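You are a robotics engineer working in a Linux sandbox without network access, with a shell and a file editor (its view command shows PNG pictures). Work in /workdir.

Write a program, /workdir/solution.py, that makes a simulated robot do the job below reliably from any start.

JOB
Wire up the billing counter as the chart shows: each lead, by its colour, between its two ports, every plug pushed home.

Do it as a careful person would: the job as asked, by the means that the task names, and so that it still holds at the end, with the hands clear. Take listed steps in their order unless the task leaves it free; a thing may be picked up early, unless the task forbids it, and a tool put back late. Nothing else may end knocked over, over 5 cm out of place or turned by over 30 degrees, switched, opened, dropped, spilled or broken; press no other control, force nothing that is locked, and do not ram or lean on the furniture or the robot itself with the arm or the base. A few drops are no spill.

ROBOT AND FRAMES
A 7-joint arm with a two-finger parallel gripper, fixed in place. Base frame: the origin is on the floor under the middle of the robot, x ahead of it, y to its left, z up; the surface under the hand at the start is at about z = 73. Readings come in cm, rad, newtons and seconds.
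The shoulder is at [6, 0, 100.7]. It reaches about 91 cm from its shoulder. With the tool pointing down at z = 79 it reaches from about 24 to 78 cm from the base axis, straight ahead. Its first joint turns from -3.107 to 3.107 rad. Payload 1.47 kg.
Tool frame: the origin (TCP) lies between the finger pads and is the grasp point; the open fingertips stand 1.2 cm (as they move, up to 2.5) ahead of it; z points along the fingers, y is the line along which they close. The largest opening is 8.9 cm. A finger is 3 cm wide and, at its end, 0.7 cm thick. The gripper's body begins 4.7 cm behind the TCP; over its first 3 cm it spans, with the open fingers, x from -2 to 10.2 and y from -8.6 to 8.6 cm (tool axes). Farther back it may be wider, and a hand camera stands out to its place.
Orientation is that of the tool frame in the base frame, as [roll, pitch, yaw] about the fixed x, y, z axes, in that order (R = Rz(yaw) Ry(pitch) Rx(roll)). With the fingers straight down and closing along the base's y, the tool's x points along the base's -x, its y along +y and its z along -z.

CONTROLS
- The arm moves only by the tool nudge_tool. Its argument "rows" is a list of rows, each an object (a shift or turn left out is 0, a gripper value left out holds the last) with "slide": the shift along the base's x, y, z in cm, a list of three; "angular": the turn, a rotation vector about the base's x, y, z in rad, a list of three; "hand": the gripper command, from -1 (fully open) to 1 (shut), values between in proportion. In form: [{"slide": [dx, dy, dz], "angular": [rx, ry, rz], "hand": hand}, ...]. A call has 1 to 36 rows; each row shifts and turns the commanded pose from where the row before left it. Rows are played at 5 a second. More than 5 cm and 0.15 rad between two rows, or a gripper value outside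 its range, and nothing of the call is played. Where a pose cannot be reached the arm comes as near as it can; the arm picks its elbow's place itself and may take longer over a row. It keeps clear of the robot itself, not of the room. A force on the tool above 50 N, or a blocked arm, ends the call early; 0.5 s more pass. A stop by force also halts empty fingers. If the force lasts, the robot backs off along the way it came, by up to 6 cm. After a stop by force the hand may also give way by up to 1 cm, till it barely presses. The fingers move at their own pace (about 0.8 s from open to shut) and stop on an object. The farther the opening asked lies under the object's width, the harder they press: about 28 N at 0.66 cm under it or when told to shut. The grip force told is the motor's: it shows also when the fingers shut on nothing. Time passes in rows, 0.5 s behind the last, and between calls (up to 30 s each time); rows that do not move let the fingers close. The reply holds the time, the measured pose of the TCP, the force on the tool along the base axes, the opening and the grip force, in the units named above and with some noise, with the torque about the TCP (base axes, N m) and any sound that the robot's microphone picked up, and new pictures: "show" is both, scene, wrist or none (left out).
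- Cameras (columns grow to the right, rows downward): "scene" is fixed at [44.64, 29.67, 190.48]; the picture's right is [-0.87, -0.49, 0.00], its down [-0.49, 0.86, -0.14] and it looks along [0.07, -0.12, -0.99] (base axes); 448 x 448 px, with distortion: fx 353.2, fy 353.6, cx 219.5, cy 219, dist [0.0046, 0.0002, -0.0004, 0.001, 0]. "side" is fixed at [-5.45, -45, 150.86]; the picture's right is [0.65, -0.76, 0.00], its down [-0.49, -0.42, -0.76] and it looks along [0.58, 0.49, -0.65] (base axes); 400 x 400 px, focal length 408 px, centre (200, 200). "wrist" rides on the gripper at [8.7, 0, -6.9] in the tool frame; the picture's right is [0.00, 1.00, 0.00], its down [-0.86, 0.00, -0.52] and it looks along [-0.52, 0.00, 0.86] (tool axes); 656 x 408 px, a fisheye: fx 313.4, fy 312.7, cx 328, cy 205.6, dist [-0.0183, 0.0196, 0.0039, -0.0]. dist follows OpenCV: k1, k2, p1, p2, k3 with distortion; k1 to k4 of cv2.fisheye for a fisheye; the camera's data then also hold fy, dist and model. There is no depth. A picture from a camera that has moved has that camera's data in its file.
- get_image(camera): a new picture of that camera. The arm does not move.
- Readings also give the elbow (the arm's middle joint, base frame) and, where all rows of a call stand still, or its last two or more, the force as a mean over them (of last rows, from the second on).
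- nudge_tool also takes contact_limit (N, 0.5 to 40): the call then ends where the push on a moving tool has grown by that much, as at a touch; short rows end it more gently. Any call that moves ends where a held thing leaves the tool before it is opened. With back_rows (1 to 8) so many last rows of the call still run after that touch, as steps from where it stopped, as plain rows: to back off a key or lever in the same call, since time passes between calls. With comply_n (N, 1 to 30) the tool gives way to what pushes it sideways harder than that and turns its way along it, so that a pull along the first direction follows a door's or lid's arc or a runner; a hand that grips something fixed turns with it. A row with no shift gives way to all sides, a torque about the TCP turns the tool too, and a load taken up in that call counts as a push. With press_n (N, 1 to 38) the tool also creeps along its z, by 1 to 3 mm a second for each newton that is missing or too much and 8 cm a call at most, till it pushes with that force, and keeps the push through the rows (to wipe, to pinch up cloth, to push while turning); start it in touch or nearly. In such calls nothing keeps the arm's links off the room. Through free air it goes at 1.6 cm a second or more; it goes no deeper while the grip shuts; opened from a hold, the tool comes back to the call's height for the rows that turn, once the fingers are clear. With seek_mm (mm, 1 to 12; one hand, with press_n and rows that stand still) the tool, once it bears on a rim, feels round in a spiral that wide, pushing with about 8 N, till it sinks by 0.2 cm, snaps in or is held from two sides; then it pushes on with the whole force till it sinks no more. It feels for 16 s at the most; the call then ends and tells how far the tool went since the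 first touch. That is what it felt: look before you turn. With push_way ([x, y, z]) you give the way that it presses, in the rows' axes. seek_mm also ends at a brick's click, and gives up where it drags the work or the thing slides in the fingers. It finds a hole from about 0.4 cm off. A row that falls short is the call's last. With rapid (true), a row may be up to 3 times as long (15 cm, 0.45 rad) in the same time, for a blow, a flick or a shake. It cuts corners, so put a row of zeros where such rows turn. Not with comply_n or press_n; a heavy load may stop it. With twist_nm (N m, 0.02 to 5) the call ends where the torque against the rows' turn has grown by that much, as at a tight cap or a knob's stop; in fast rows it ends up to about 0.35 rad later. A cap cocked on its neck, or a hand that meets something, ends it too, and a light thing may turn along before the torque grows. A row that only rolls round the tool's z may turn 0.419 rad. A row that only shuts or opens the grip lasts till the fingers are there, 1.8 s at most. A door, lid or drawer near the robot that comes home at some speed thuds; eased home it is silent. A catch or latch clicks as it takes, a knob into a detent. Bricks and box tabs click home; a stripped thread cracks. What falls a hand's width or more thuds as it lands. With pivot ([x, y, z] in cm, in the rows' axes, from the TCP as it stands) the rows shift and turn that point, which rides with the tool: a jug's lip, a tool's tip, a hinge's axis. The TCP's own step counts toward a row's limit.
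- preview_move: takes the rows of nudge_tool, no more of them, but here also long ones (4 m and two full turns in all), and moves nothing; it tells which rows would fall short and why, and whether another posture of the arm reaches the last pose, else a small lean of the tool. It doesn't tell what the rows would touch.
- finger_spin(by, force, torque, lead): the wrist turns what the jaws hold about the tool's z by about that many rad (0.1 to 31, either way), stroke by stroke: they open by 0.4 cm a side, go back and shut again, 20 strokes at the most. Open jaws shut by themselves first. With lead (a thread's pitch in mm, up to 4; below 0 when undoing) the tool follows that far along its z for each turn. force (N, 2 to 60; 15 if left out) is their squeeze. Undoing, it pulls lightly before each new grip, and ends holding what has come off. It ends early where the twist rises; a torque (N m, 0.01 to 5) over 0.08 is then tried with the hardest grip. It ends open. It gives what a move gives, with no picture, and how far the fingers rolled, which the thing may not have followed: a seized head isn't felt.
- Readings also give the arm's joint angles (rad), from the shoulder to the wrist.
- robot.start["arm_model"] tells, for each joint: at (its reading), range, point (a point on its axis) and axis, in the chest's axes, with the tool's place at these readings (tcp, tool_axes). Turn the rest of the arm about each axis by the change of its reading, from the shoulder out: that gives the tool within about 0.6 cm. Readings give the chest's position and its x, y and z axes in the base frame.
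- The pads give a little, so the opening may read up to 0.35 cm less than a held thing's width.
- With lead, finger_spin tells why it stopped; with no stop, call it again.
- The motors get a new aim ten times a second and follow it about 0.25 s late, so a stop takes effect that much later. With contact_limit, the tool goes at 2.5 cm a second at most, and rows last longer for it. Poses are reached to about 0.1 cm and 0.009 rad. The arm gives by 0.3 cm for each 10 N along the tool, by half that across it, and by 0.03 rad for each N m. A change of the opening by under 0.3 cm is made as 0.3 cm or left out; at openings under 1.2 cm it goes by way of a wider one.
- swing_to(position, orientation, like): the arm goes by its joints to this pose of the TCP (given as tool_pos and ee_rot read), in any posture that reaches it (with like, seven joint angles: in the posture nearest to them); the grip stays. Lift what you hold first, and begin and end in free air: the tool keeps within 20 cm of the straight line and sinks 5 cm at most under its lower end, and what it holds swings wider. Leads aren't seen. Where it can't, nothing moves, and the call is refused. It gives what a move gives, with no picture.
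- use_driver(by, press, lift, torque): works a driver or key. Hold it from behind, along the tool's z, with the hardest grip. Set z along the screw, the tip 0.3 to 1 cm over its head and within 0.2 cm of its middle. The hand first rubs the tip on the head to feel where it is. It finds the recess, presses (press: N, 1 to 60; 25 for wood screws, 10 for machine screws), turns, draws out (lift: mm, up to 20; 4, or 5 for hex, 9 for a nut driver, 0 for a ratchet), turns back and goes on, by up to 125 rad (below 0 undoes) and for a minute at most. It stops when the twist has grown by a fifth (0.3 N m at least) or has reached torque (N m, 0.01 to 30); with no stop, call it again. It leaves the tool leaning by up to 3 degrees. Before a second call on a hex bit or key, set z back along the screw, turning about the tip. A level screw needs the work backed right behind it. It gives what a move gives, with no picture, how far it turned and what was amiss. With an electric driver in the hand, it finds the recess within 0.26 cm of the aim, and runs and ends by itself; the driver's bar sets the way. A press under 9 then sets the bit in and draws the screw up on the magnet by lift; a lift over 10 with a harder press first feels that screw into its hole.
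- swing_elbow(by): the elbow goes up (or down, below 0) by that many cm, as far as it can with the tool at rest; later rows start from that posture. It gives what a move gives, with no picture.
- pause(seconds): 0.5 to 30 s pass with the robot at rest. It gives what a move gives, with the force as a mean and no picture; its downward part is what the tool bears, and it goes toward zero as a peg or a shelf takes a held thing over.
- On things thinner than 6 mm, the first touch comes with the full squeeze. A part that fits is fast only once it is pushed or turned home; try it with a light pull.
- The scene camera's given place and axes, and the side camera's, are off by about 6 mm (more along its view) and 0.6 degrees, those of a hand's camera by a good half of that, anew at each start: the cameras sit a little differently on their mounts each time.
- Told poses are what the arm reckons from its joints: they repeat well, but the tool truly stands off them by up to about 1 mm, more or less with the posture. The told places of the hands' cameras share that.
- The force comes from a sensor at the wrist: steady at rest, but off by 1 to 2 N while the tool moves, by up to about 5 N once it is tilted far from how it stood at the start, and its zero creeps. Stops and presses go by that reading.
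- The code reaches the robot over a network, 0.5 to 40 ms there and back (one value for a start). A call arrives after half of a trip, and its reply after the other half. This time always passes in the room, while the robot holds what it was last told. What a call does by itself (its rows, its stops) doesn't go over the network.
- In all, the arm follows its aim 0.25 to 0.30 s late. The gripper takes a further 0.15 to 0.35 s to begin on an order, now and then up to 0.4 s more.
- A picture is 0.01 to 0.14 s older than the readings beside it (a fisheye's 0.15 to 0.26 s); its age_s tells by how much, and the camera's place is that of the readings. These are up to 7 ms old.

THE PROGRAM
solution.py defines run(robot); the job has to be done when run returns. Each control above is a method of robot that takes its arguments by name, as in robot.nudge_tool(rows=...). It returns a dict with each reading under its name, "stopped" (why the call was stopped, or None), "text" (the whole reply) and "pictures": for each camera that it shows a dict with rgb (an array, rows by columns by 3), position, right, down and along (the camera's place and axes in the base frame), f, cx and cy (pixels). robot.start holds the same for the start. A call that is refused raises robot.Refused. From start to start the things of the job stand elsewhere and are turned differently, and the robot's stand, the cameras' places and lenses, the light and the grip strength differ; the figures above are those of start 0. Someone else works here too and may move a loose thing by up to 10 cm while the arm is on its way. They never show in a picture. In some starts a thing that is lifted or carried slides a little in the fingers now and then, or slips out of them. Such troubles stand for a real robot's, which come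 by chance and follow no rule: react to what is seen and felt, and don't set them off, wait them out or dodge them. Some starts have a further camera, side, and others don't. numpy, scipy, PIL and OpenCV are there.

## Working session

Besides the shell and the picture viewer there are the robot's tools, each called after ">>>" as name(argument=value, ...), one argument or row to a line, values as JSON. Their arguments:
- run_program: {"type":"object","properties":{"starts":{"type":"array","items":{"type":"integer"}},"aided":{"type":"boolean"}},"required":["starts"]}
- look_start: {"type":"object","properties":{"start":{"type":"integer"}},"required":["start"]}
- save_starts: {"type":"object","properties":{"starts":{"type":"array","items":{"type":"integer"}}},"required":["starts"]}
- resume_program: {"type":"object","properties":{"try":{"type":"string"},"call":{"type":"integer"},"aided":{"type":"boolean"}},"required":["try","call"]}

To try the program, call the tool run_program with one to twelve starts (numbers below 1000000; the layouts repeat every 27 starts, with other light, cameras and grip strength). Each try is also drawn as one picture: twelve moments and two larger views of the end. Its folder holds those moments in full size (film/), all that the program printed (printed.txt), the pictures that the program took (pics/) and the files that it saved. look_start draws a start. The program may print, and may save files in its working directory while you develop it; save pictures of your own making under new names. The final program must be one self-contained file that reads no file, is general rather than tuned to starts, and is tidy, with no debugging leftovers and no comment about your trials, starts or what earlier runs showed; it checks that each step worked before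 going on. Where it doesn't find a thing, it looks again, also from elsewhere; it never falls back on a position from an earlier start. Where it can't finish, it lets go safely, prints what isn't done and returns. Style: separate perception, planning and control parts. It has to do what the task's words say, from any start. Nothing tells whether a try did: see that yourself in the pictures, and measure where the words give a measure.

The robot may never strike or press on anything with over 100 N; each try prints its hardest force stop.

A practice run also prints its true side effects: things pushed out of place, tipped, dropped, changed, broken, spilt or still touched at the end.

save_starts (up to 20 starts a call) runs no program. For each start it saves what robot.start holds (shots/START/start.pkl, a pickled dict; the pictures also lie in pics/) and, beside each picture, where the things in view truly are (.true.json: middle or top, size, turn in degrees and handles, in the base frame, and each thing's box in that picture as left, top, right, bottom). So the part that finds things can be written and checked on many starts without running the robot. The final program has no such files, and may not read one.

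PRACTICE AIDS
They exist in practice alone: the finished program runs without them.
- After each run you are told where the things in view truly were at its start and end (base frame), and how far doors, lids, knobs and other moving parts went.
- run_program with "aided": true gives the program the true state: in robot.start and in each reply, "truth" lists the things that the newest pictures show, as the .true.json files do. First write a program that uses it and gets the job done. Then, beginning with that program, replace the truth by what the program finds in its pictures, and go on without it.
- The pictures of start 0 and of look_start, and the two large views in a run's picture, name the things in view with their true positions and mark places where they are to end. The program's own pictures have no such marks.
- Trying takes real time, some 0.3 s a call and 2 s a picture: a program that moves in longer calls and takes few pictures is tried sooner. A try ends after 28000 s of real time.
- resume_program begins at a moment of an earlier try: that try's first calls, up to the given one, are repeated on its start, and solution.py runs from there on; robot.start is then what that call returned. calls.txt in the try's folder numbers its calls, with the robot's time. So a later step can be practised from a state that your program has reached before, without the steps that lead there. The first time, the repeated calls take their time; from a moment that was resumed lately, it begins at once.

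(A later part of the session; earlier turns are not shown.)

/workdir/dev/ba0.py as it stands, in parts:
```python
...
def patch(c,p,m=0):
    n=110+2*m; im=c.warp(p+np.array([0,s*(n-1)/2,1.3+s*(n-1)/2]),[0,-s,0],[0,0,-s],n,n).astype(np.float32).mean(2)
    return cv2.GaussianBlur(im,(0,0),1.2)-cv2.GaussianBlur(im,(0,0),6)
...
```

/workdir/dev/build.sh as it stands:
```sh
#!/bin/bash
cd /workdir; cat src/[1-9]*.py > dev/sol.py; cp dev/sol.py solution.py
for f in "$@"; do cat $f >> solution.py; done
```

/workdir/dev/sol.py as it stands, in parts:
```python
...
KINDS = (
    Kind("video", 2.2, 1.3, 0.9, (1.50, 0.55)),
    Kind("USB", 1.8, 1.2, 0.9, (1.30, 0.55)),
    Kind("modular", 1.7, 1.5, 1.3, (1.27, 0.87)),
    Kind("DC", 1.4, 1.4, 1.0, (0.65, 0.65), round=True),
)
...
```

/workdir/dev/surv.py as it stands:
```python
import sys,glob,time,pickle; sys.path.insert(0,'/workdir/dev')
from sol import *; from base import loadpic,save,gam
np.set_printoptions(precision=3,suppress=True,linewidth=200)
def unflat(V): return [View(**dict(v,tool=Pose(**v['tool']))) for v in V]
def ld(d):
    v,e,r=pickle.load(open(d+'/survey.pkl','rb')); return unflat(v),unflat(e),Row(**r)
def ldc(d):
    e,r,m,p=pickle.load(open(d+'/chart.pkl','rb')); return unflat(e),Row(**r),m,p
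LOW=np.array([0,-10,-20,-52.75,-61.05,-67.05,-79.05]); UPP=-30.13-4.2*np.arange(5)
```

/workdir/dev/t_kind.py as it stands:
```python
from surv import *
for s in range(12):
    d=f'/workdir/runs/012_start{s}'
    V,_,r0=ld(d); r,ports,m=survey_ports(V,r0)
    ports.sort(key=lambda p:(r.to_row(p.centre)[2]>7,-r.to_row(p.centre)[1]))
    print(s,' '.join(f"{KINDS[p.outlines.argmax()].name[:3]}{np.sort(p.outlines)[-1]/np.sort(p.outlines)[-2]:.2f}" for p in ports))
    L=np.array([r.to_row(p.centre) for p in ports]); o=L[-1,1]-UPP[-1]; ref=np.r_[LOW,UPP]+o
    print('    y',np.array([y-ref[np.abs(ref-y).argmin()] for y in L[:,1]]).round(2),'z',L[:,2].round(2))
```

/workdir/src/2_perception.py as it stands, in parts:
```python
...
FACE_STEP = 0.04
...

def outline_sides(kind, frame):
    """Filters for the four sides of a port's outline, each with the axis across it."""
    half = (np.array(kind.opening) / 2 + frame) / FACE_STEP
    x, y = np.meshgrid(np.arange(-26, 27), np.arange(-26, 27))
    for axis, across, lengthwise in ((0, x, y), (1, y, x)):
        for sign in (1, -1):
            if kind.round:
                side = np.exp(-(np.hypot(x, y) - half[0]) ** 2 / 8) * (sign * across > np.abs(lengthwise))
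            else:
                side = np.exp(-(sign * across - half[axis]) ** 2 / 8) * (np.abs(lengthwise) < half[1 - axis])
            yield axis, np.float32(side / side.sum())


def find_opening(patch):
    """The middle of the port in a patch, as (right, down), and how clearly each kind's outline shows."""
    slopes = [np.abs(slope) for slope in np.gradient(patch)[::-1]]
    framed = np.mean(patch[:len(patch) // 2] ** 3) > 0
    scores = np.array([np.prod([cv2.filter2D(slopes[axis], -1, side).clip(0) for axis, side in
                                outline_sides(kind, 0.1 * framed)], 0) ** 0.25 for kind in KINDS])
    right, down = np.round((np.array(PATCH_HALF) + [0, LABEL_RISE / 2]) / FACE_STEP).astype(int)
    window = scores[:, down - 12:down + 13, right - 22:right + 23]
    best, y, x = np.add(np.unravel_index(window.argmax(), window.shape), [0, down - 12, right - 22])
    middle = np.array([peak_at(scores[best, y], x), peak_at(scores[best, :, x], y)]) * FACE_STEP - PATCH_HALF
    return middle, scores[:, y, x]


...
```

View /workdir/tmp/a.png

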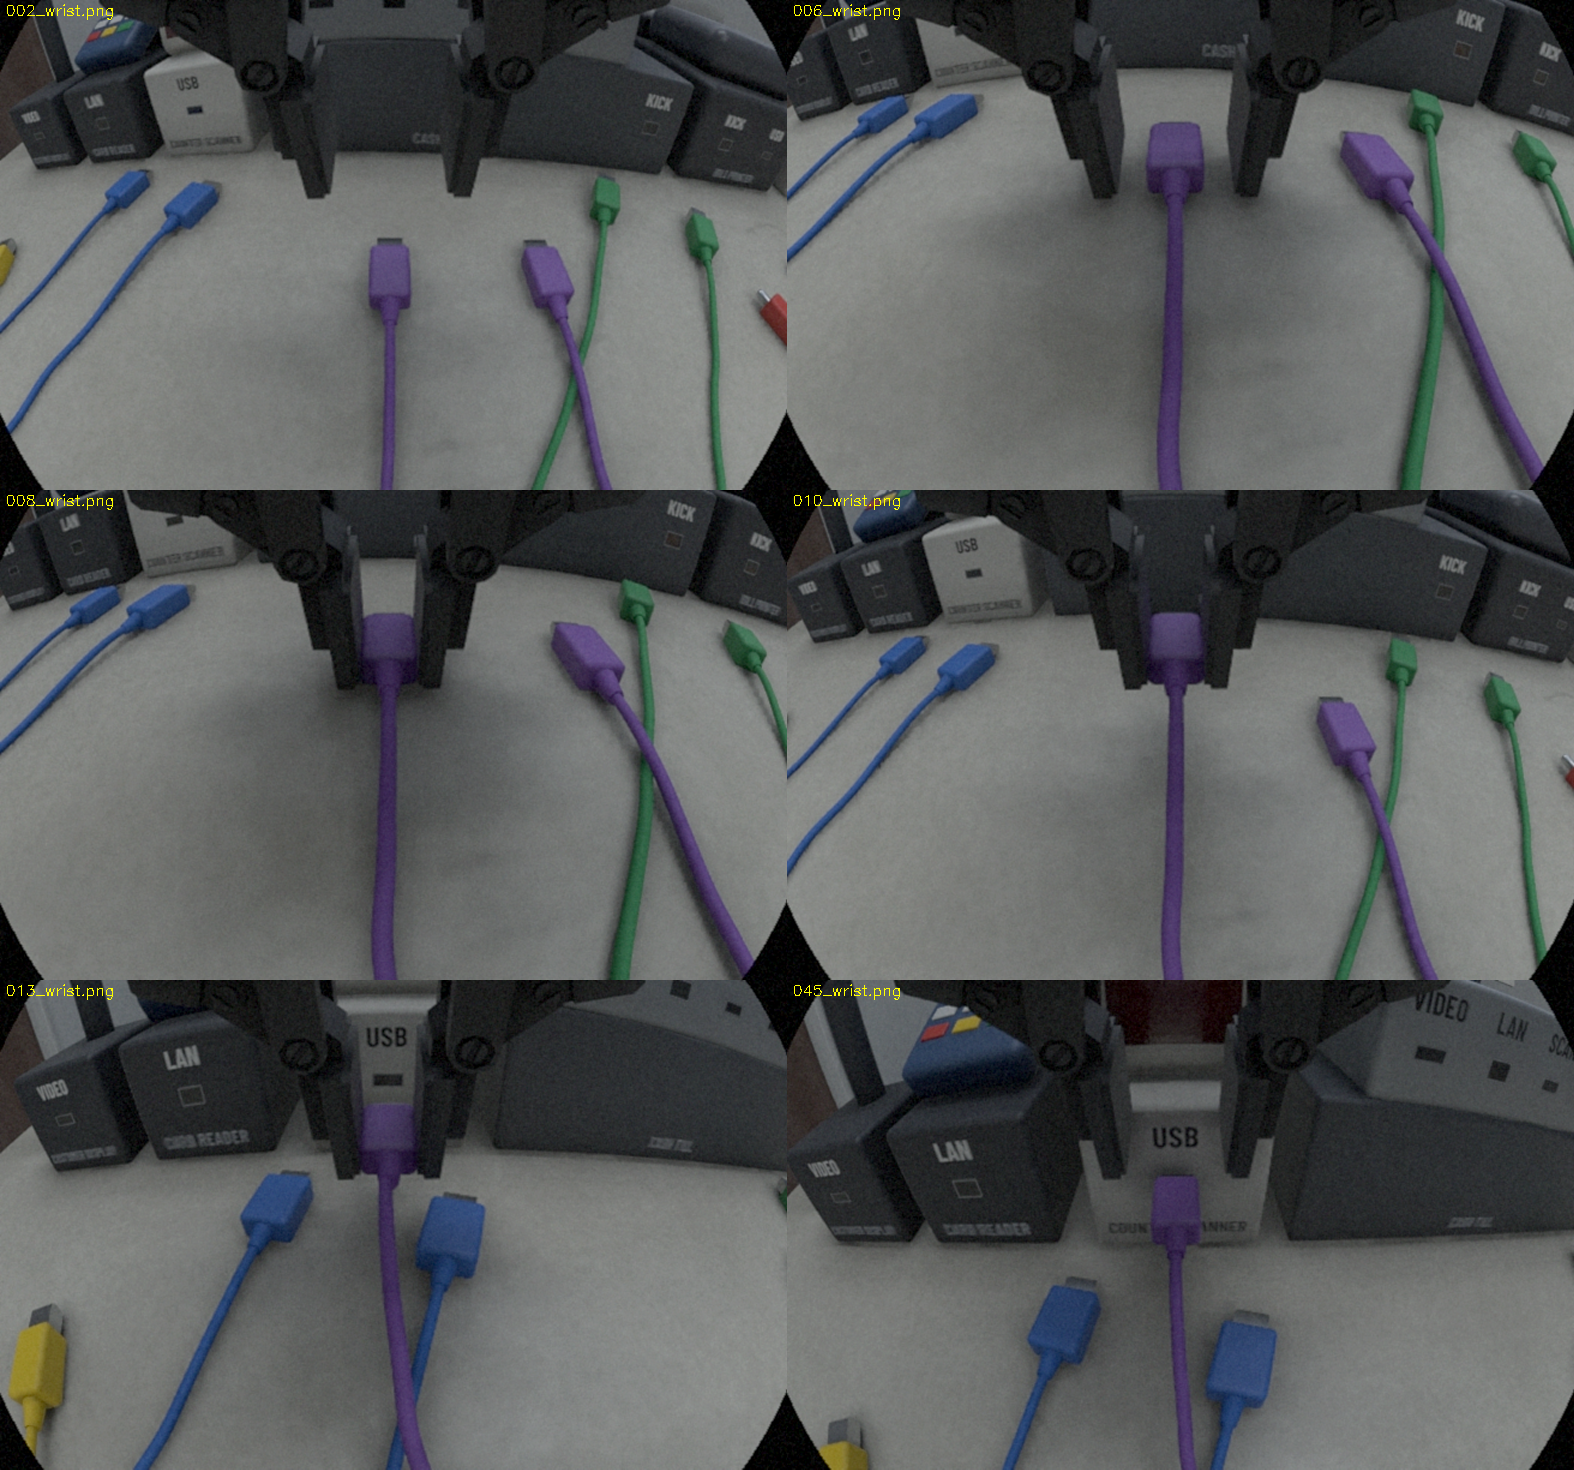

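View /workdir/tmp/b.png

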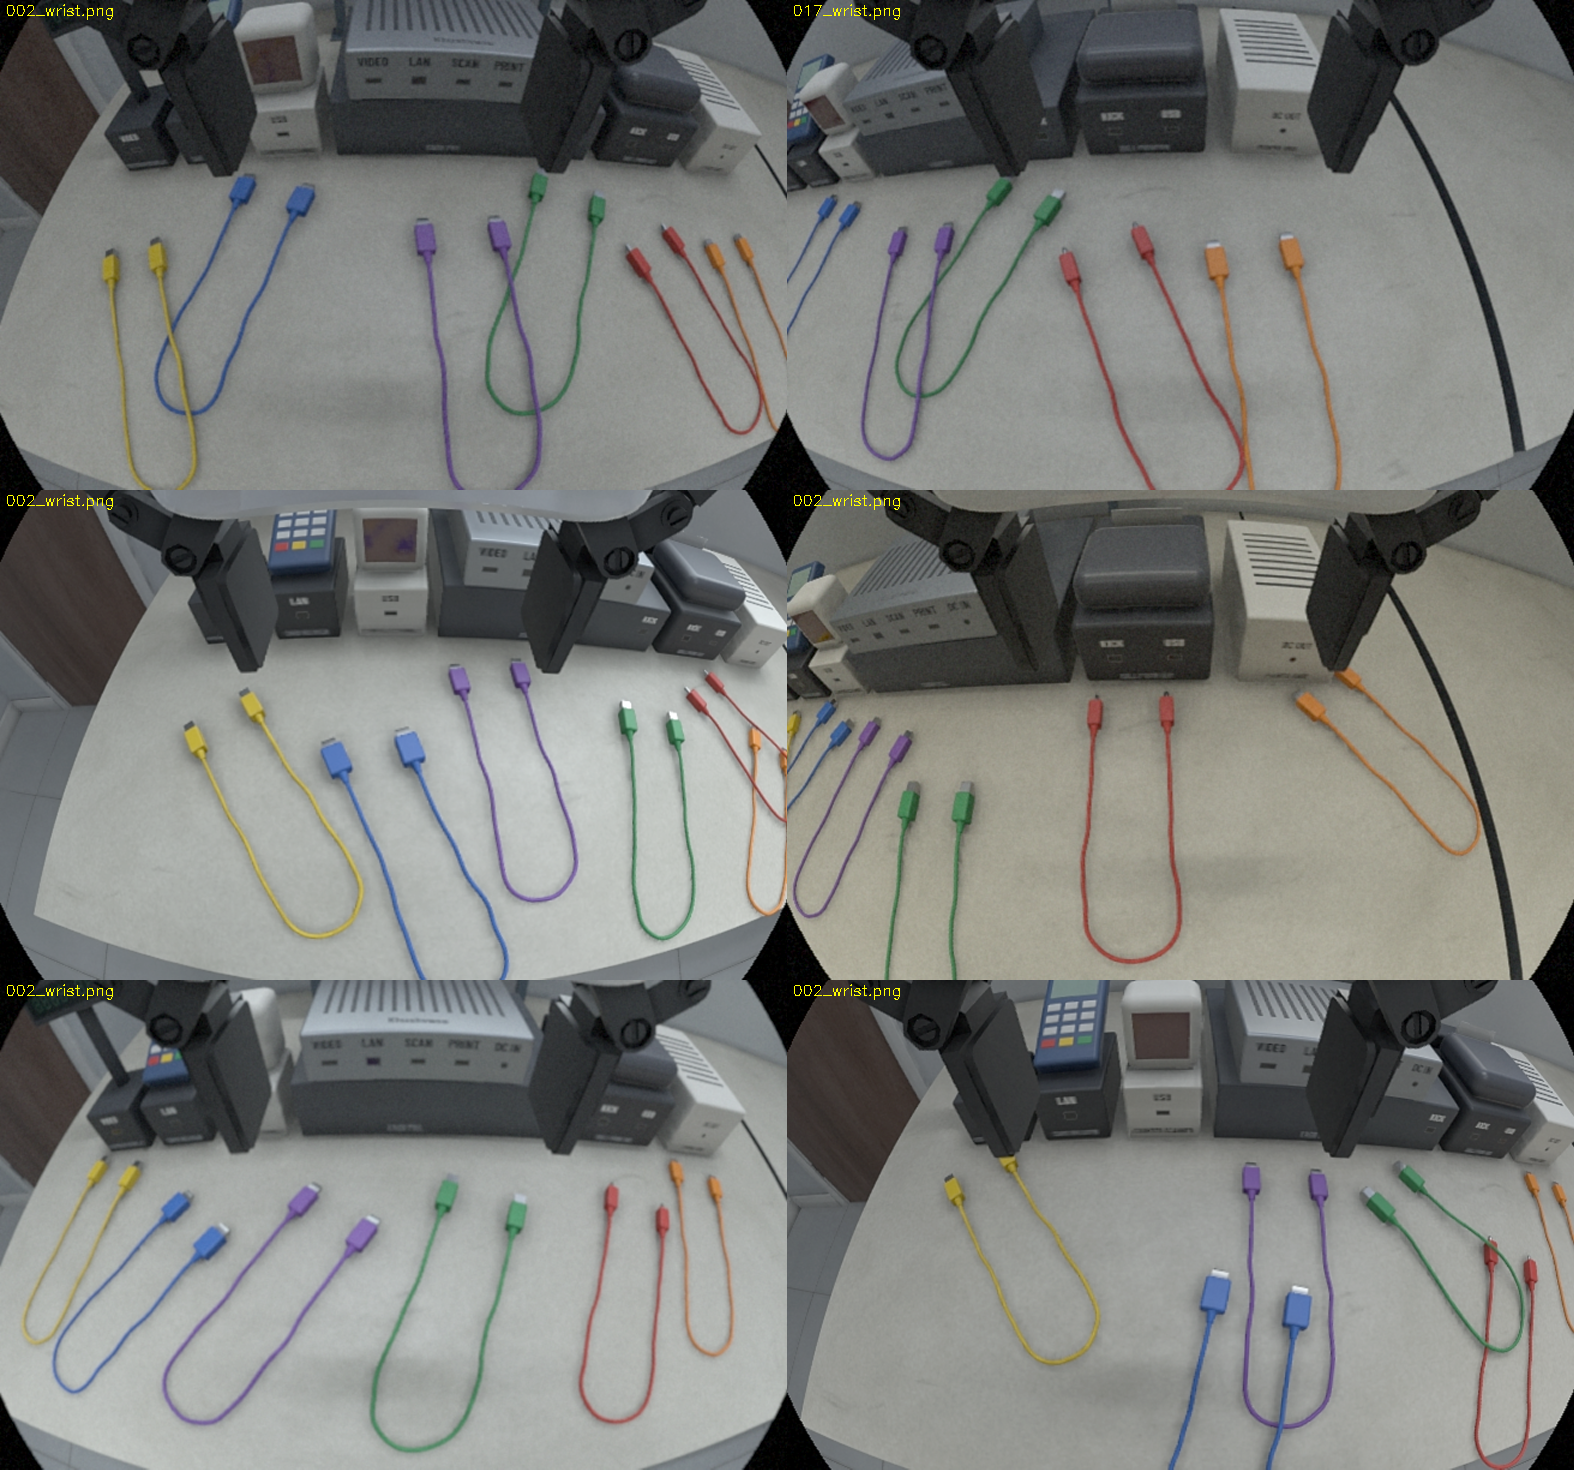

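```bash
cd /workdir; python3 - <<'E'
import re
p='src/2_perception.py'; s=open(p).read()
s=s.replace('''def outline_sides(kind, frame):''','''def outline_sides(kind):''')
s=s.replace('''    half = (np.array(kind.opening) / 2 + frame) / FACE_STEP''','''    half = np.array(kind.opening) / 2 / FACE_STEP''')
s=s.replace('''    framed = np.mean(patch[:len(patch) // 2] ** 3) > 0
    scores = np.array([np.prod([cv2.filter2D(slopes[axis], -1, side).clip(0) for axis, side in
                                outline_sides(kind, 0.1 * framed)], 0) ** 0.25 for kind in KINDS])''','''    scores = np.array([np.prod([cv2.filter2D(slopes[axis], -1, side).clip(0) for axis, side in outline_sides(kind)], 0)
                       for kind in KINDS]) ** 0.25''')
open(p,'w').write(s)
E
bash dev/build.sh; cd dev; time python3 t_kind.py
```

```text
0 vid1.10 mod1.36 USB1.19 mod1.17 mod1.30 USB1.02 DC3.71 vid1.18 mod1.60 USB1.25 USB1.20 DC3.54
    y [-0.04  0.02 -0.03 -0.06 -0.05  0.   -0.02  0.01  0.01 -0.01  0.02  0.  ] z [ 4.13  4.02  4.05  4.06  4.08  4.09  4.05 10.44 10.44 10.43 10.43 10.43]
1 USB1.18 mod1.09 mod1.19 vid1.02 DC3.41 vid1.18 mod1.47 USB1.31 USB1.31 DC3.11
    y [-0.11  0.04  0.09  0.02  0.01 -0.03 -0.01 -0.02 -0.01 -0.  ] z [ 4.11  4.1   4.16  4.15  4.08 10.48 10.48 10.47 10.47 10.46]
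2 vid1.08 mod1.29 USB1.17 mod1.11 mod1.34 vid1.00 vid1.17 mod1.47 USB1.19 USB1.22 DC3.56
    y [-0.02  0.01 -0.03 -0.    0.01  0.03  0.02  0.01  0.02  0.01  0.  ] z [ 3.97  4.05  3.97  3.99  4.03  4.05 10.39 10.38 10.39 10.39 10.39]
3 vid1.13 mod1.25 USB1.15 mod1.19 mod1.23 USB1.06 DC3.35 vid1.17 mod1.58 USB1.31 USB1.21 DC3.75
    y [-0.03 -0.03 -0.06 -0.    0.01 -0.    0.02 -0.01 -0.01 -0.   -0.01  0.  ] z [ 4.06  4.01  4.04  4.04  4.05  4.05  4.02 10.45 10.45 10.4  10.43 10.44]
4 vid1.20 mod1.30 USB1.19 USB1.03 mod1.22 vid1.04 DC3.55 vid1.11 mod1.42 USB1.31 USB1.20 DC3.50
    y [-0.1   0.05 -0.04  0.01 -0.08  0.01 -0.02  0.01  0.01  0.   -0.   -0.  ] z [ 4.11  3.94  4.04  4.03  4.14  4.12  4.02 10.44 10.44 10.41 10.43 10.44]
5 vid1.12 mod1.29 USB1.14 mod1.37 mod1.37 USB1.08 DC3.43 vid1.21 mod1.52 USB1.21 USB1.22 DC3.81
    y [-0.02 -0.07 -0.01  0.01  0.   -0.08 -0.03 -0.   -0.01 -0.01 -0.   -0.  ] z [ 3.98  4.06  4.02  4.02  4.04  4.03  3.99 10.41 10.41 10.41 10.42 10.41]
6 vid1.18 mod1.34 USB1.15 mod1.41 mod1.44 USB1.01 DC3.17 vid1.17 mod1.58 USB1.29 USB1.24 DC3.69
    y [-0.02 -0.04 -0.05  0.01  0.02  0.01  0.03 -0.03 -0.   -0.01 -0.    0.  ] z [ 4.16  4.1   4.11  4.11  4.12  4.11  4.11 10.53 10.52 10.51 10.51 10.51]
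7 vid1.12 mod1.22 USB1.17 mod1.10 mod1.32 USB1.07 vid1.17 mod1.46 USB1.23 USB1.22 DC3.59
    y [-0.02  0.03 -0.    0.01  0.04  0.02  0.03  0.02  0.04  0.01 -0.  ] z [ 4.08  4.16  4.08  4.11  4.12  4.09 10.48 10.47 10.48 10.49 10.5 ]
8 vid1.15 mod1.34 USB1.16 mod1.18 mod1.39 USB1.00 vid1.20 mod1.53 USB1.21 USB1.23 DC3.72
    y [-0.02  0.03 -0.04 -0.01 -0.   -0.01 -0.01 -0.01  0.    0.   -0.  ] z [ 4.12  4.15  4.09  4.08  4.12  4.12 10.5  10.48 10.48 10.49 10.49]
9 vid1.08 USB1.07 USB1.21 USB1.08 mod1.23 USB1.07 vid1.11 mod1.30 USB1.23 USB1.24 DC3.43
    y [-0.06  0.05 -0.04  0.03  0.    0.02 -0.   -0.01 -0.   -0.01 -0.  ] z [ 4.09  4.03  4.02  3.98  4.09  4.04 10.44 10.41 10.41 10.41 10.41]
10 vid1.09 mod1.39 USB1.14 mod1.27 mod1.32 USB1.01 DC3.42 vid1.21 mod1.60 USB1.33 USB1.32 DC3.37
    y [-0.07 -0.04 -0.02  0.05 -0.    0.09  0.07  0.01  0.    0.01  0.02  0.  ] z [ 4.05  4.08  4.04  4.05  4.06  4.05  4.03 10.44 10.45 10.46 10.46 10.44]
11 vid1.09 mod1.19 USB1.18 mod1.08 mod1.29 USB1.01 vid1.11 mod1.38 USB1.25 USB1.28 DC3.61
    y [-0.01 -0.05 -0.03  0.01  0.05  0.06  0.01 -0.    0.   -0.01  0.  ] z [ 4.01  4.04  4.02  4.04  4.08  4.11 10.44 10.43 10.45 10.46 10.45]
real	1m3.709s
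user	1m4.534s
sys	0m1.959s
```

```bash
cd /workdir; grep -h -i -m3 "snap" runs/0{07,08,09,10}_start0/printed.txt | cut -c1-600 | head -8; echo; sed -n '/^def run/,$p' runs/010_start0/solution.py | head -60; tail -30 runs/010_start0/printed.txt | cut -c1-260
```

```text
    [ 0.05  0.06 -0.05] [-25.7, -5.4, 7.9] [-0.18, 0.13, -0.02] ['heard: snap']
    [ 0.16  0.08 -0.08] [-20.5, -3.8, 6.0] ['heard: snap']

def run(robot):
    m=Mover(robot); m.log=lambda *a:None
    def plugs():
        r=m.nudge([{}],show='wrist'); L=[t for t in r['truth'] if t['name']=='purple plug']
        for t in L: print('   ',t)
        return L
    near=np.array([49.9,14.8,73.6])
    for k in range(3):
        m.go([near[0],near[1],83],tool_R(0,0),hand=hand_for(3.6))
        t=min(plugs(),key=lambda t:np.linalg.norm(t['centre']-near)); near=np.array(t['centre'])
        h=math.radians(t['yaw']+90); th=0.1 if k<2 else math.radians(15); R=tool_R(h,th)
        front=near+1.55*fwd(h); p=front-2.44*fwd(h); p[2]=75.9 if k==2 else 75.75
        m.go(p+[0,0,3],R); m.go(p,R,step=1); m.nudge([dict(hand=1)]); m.nudge([{}],show='wrist'); print(m.last['finger_gap'])
        g=m.R.T@(front-m.p); g[1]=0
        m.go(m.p+[0,0,9],R)
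        if k==2: break
        R2=Rot.from_rotvec(fwd(h)*math.radians(-85)).as_matrix()@R
        m.go(m.p,R2); plugs()
        m.nudge([dict(slide=[0,0,-0.3])]*25,contact_limit=4); print(m.last['tool_pos'],m.last['stopped'],m.last['joint angles']); 
        m.nudge([dict(slide=[0,0,0.5])]); plugs()
        m.nudge([dict(hand=hand_for(3))]); m.nudge([dict(slide=(-m.R[:,2]*3).tolist())]); print(m.last['text'][-100:])
        m.go(m.p+[0,0,6],R2)
    R=tool_R(0,th); port=np.array([61.39,29.53,77.08]); t=port-R@g
    m.go(t-[4,0,0],R); m.go(t-[1.3,0,0],R); m.go(t-[1.3,0,0],R); plugs()
    for n in [5,10,20,30]:
        r=m.nudge([{}]*8,press_n=n,push_way=[1,0,0]); print('   ',np.round(m.p+m.R@g-port,2),r['force'],r['text'].split('chest axes')[1].split('\n')[1:])
    plugs()
    {'name': 'purple plug', 'centre': [50.2, 7.5, 73.6], 'size': [1.8, 1.2, 4.9], 'yaw': -85.0, 'tilt': 90, 'foot_top_z': [73.0, 74.2]}
1.82
    {'name': 'purple plug', 'centre': [50.1, 12.7, 84.6], 'size': [1.8, 1.2, 4.9], 'yaw': -86.0, 'tilt': 90, 'foot_top_z': [83.6, 85.5]}
    {'name': 'purple plug', 'centre': [50.2, 7.5, 73.6], 'size': [1.8, 1.2, 4.9], 'yaw': -85.0, 'tilt': 90, 'foot_top_z': [73.0, 74.2]}
[49.0, 14.7, 78.61] stopped in row 22: the force on the tool changed by as much as was asked; the commanded pose now lies on the row's line, as far along as the tool got [1.018, 0.995, -0.255, 1.627, -0.813, 1.682, -2.094]
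    {'name': 'purple plug', 'centre': [50.1, 12.7, 78.9], 'size': [1.8, 1.2, 4.9], 'yaw': -86.0, 'tilt': 90, 'foot_top_z': [78.0, 79.9]}
    {'name': 'purple plug', 'centre': [50.2, 7.5, 73.6], 'size': [1.8, 1.2, 4.9], 'yaw': -85.0, 'tilt': 90, 'foot_top_z': [73.0, 74.2]}
est position: [-0.02, -0.02, 100.69]
chest axes: [[1.0, 0.0, 0.0], [0.0, 1.0, 0.0], [0.0, 0.0, 1.0]]
    {'name': 'purple plug', 'centre': [50.6, 10.0, 73.6], 'size': [1.8, 1.2, 4.9], 'yaw': -106.0, 'tilt': 90, 'foot_top_z': [73.0, 74.2]}
    {'name': 'purple plug', 'centre': [50.2, 7.5, 73.6], 'size': [1.8, 1.2, 4.9], 'yaw': -85.0, 'tilt': 90, 'foot_top_z': [73.0, 74.2]}
1.82
    {'name': 'purple plug', 'centre': [49.7, 7.2, 84.5], 'size': [1.8, 1.2, 4.9], 'yaw': -92.0, 'tilt': 89, 'foot_top_z': [83.4, 85.5]}
    {'name': 'purple plug', 'centre': [50.3, 7.6, 73.6], 'size': [1.8, 1.2, 4.9], 'yaw': -87.0, 'tilt': 89, 'foot_top_z': [73.0, 74.2]}
[49.79, 10.27, 78.64] stopped in row 22: the force on the tool changed by as much as was asked; the commanded pose now lies on the row's line, as far along as the tool got [0.824, 1.133, -0.243, 1.347, -0.66, 1.895, -2.14]
    {'name': 'purple plug', 'centre': [49.7, 7.2, 78.9], 'size': [1.8, 1.2, 4.9], 'yaw': -93.0, 'tilt': 89, 'foot_top_z': [77.9, 79.9]}
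    {'name': 'purple plug', 'centre': [50.4, 7.6, 73.6], 'size': [1.8, 1.2, 4.9], 'yaw': -87.0, 'tilt': 89, 'foot_top_z': [73.0, 74.2]}
est position: [-0.02, -0.02, 100.69]
chest axes: [[1.0, 0.0, 0.0], [0.0, 1.0, 0.0], [0.0, 0.0, 1.0]]
    {'name': 'purple plug', 'centre': [48.4, 3.5, 73.7], 'size': [1.8, 1.2, 4.9], 'yaw': -139.0, 'tilt': 86, 'foot_top_z': [72.9, 74.5]}
    {'name': 'purple plug', 'centre': [50.4, 7.6, 73.6], 'size': [1.8, 1.2, 4.9], 'yaw': -87.0, 'tilt': 90, 'foot_top_z': [73.0, 74.2]}
1.82
    {'name': 'purple plug', 'centre': [48.2, 4.5, 73.6], 'size': [1.8, 1.2, 4.9], 'yaw': -158.0, 'tilt': 90, 'foot_top_z': [73.0, 74.2]}
    {'name': 'purple plug', 'centre': [58.5, 29.4, 77.1], 'size': [1.8, 1.2, 4.9], 'yaw': -90.0, 'tilt': 90, 'foot_top_z': [76.5, 77.7]}
    [-0.63  0.03 -0.08] [-4.4, -0.3, -0.7] []
    [-0.47  0.07 -0.06] [-10.5, -1.5, 1.7] []
    [ 0.16  0.08 -0.08] [-20.5, -3.8, 6.0] ['heard: snap']
    [ 0.18  0.08 -0.12] [-29.8, -7.0, 10.0] []
    {'name': 'purple plug', 'centre': [48.2, 4.5, 73.6], 'size': [1.8, 1.2, 4.9], 'yaw': -158.0, 'tilt': 90, 'foot_top_z': [73.0, 74.2]}
    {'name': 'purple plug', 'centre': [59.9, 29.5, 77.0], 'size': [1.8, 1.2, 4.9], 'yaw': -90.0, 'tilt': 89, 'foot_top_z': [76.4, 77.6]}
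```

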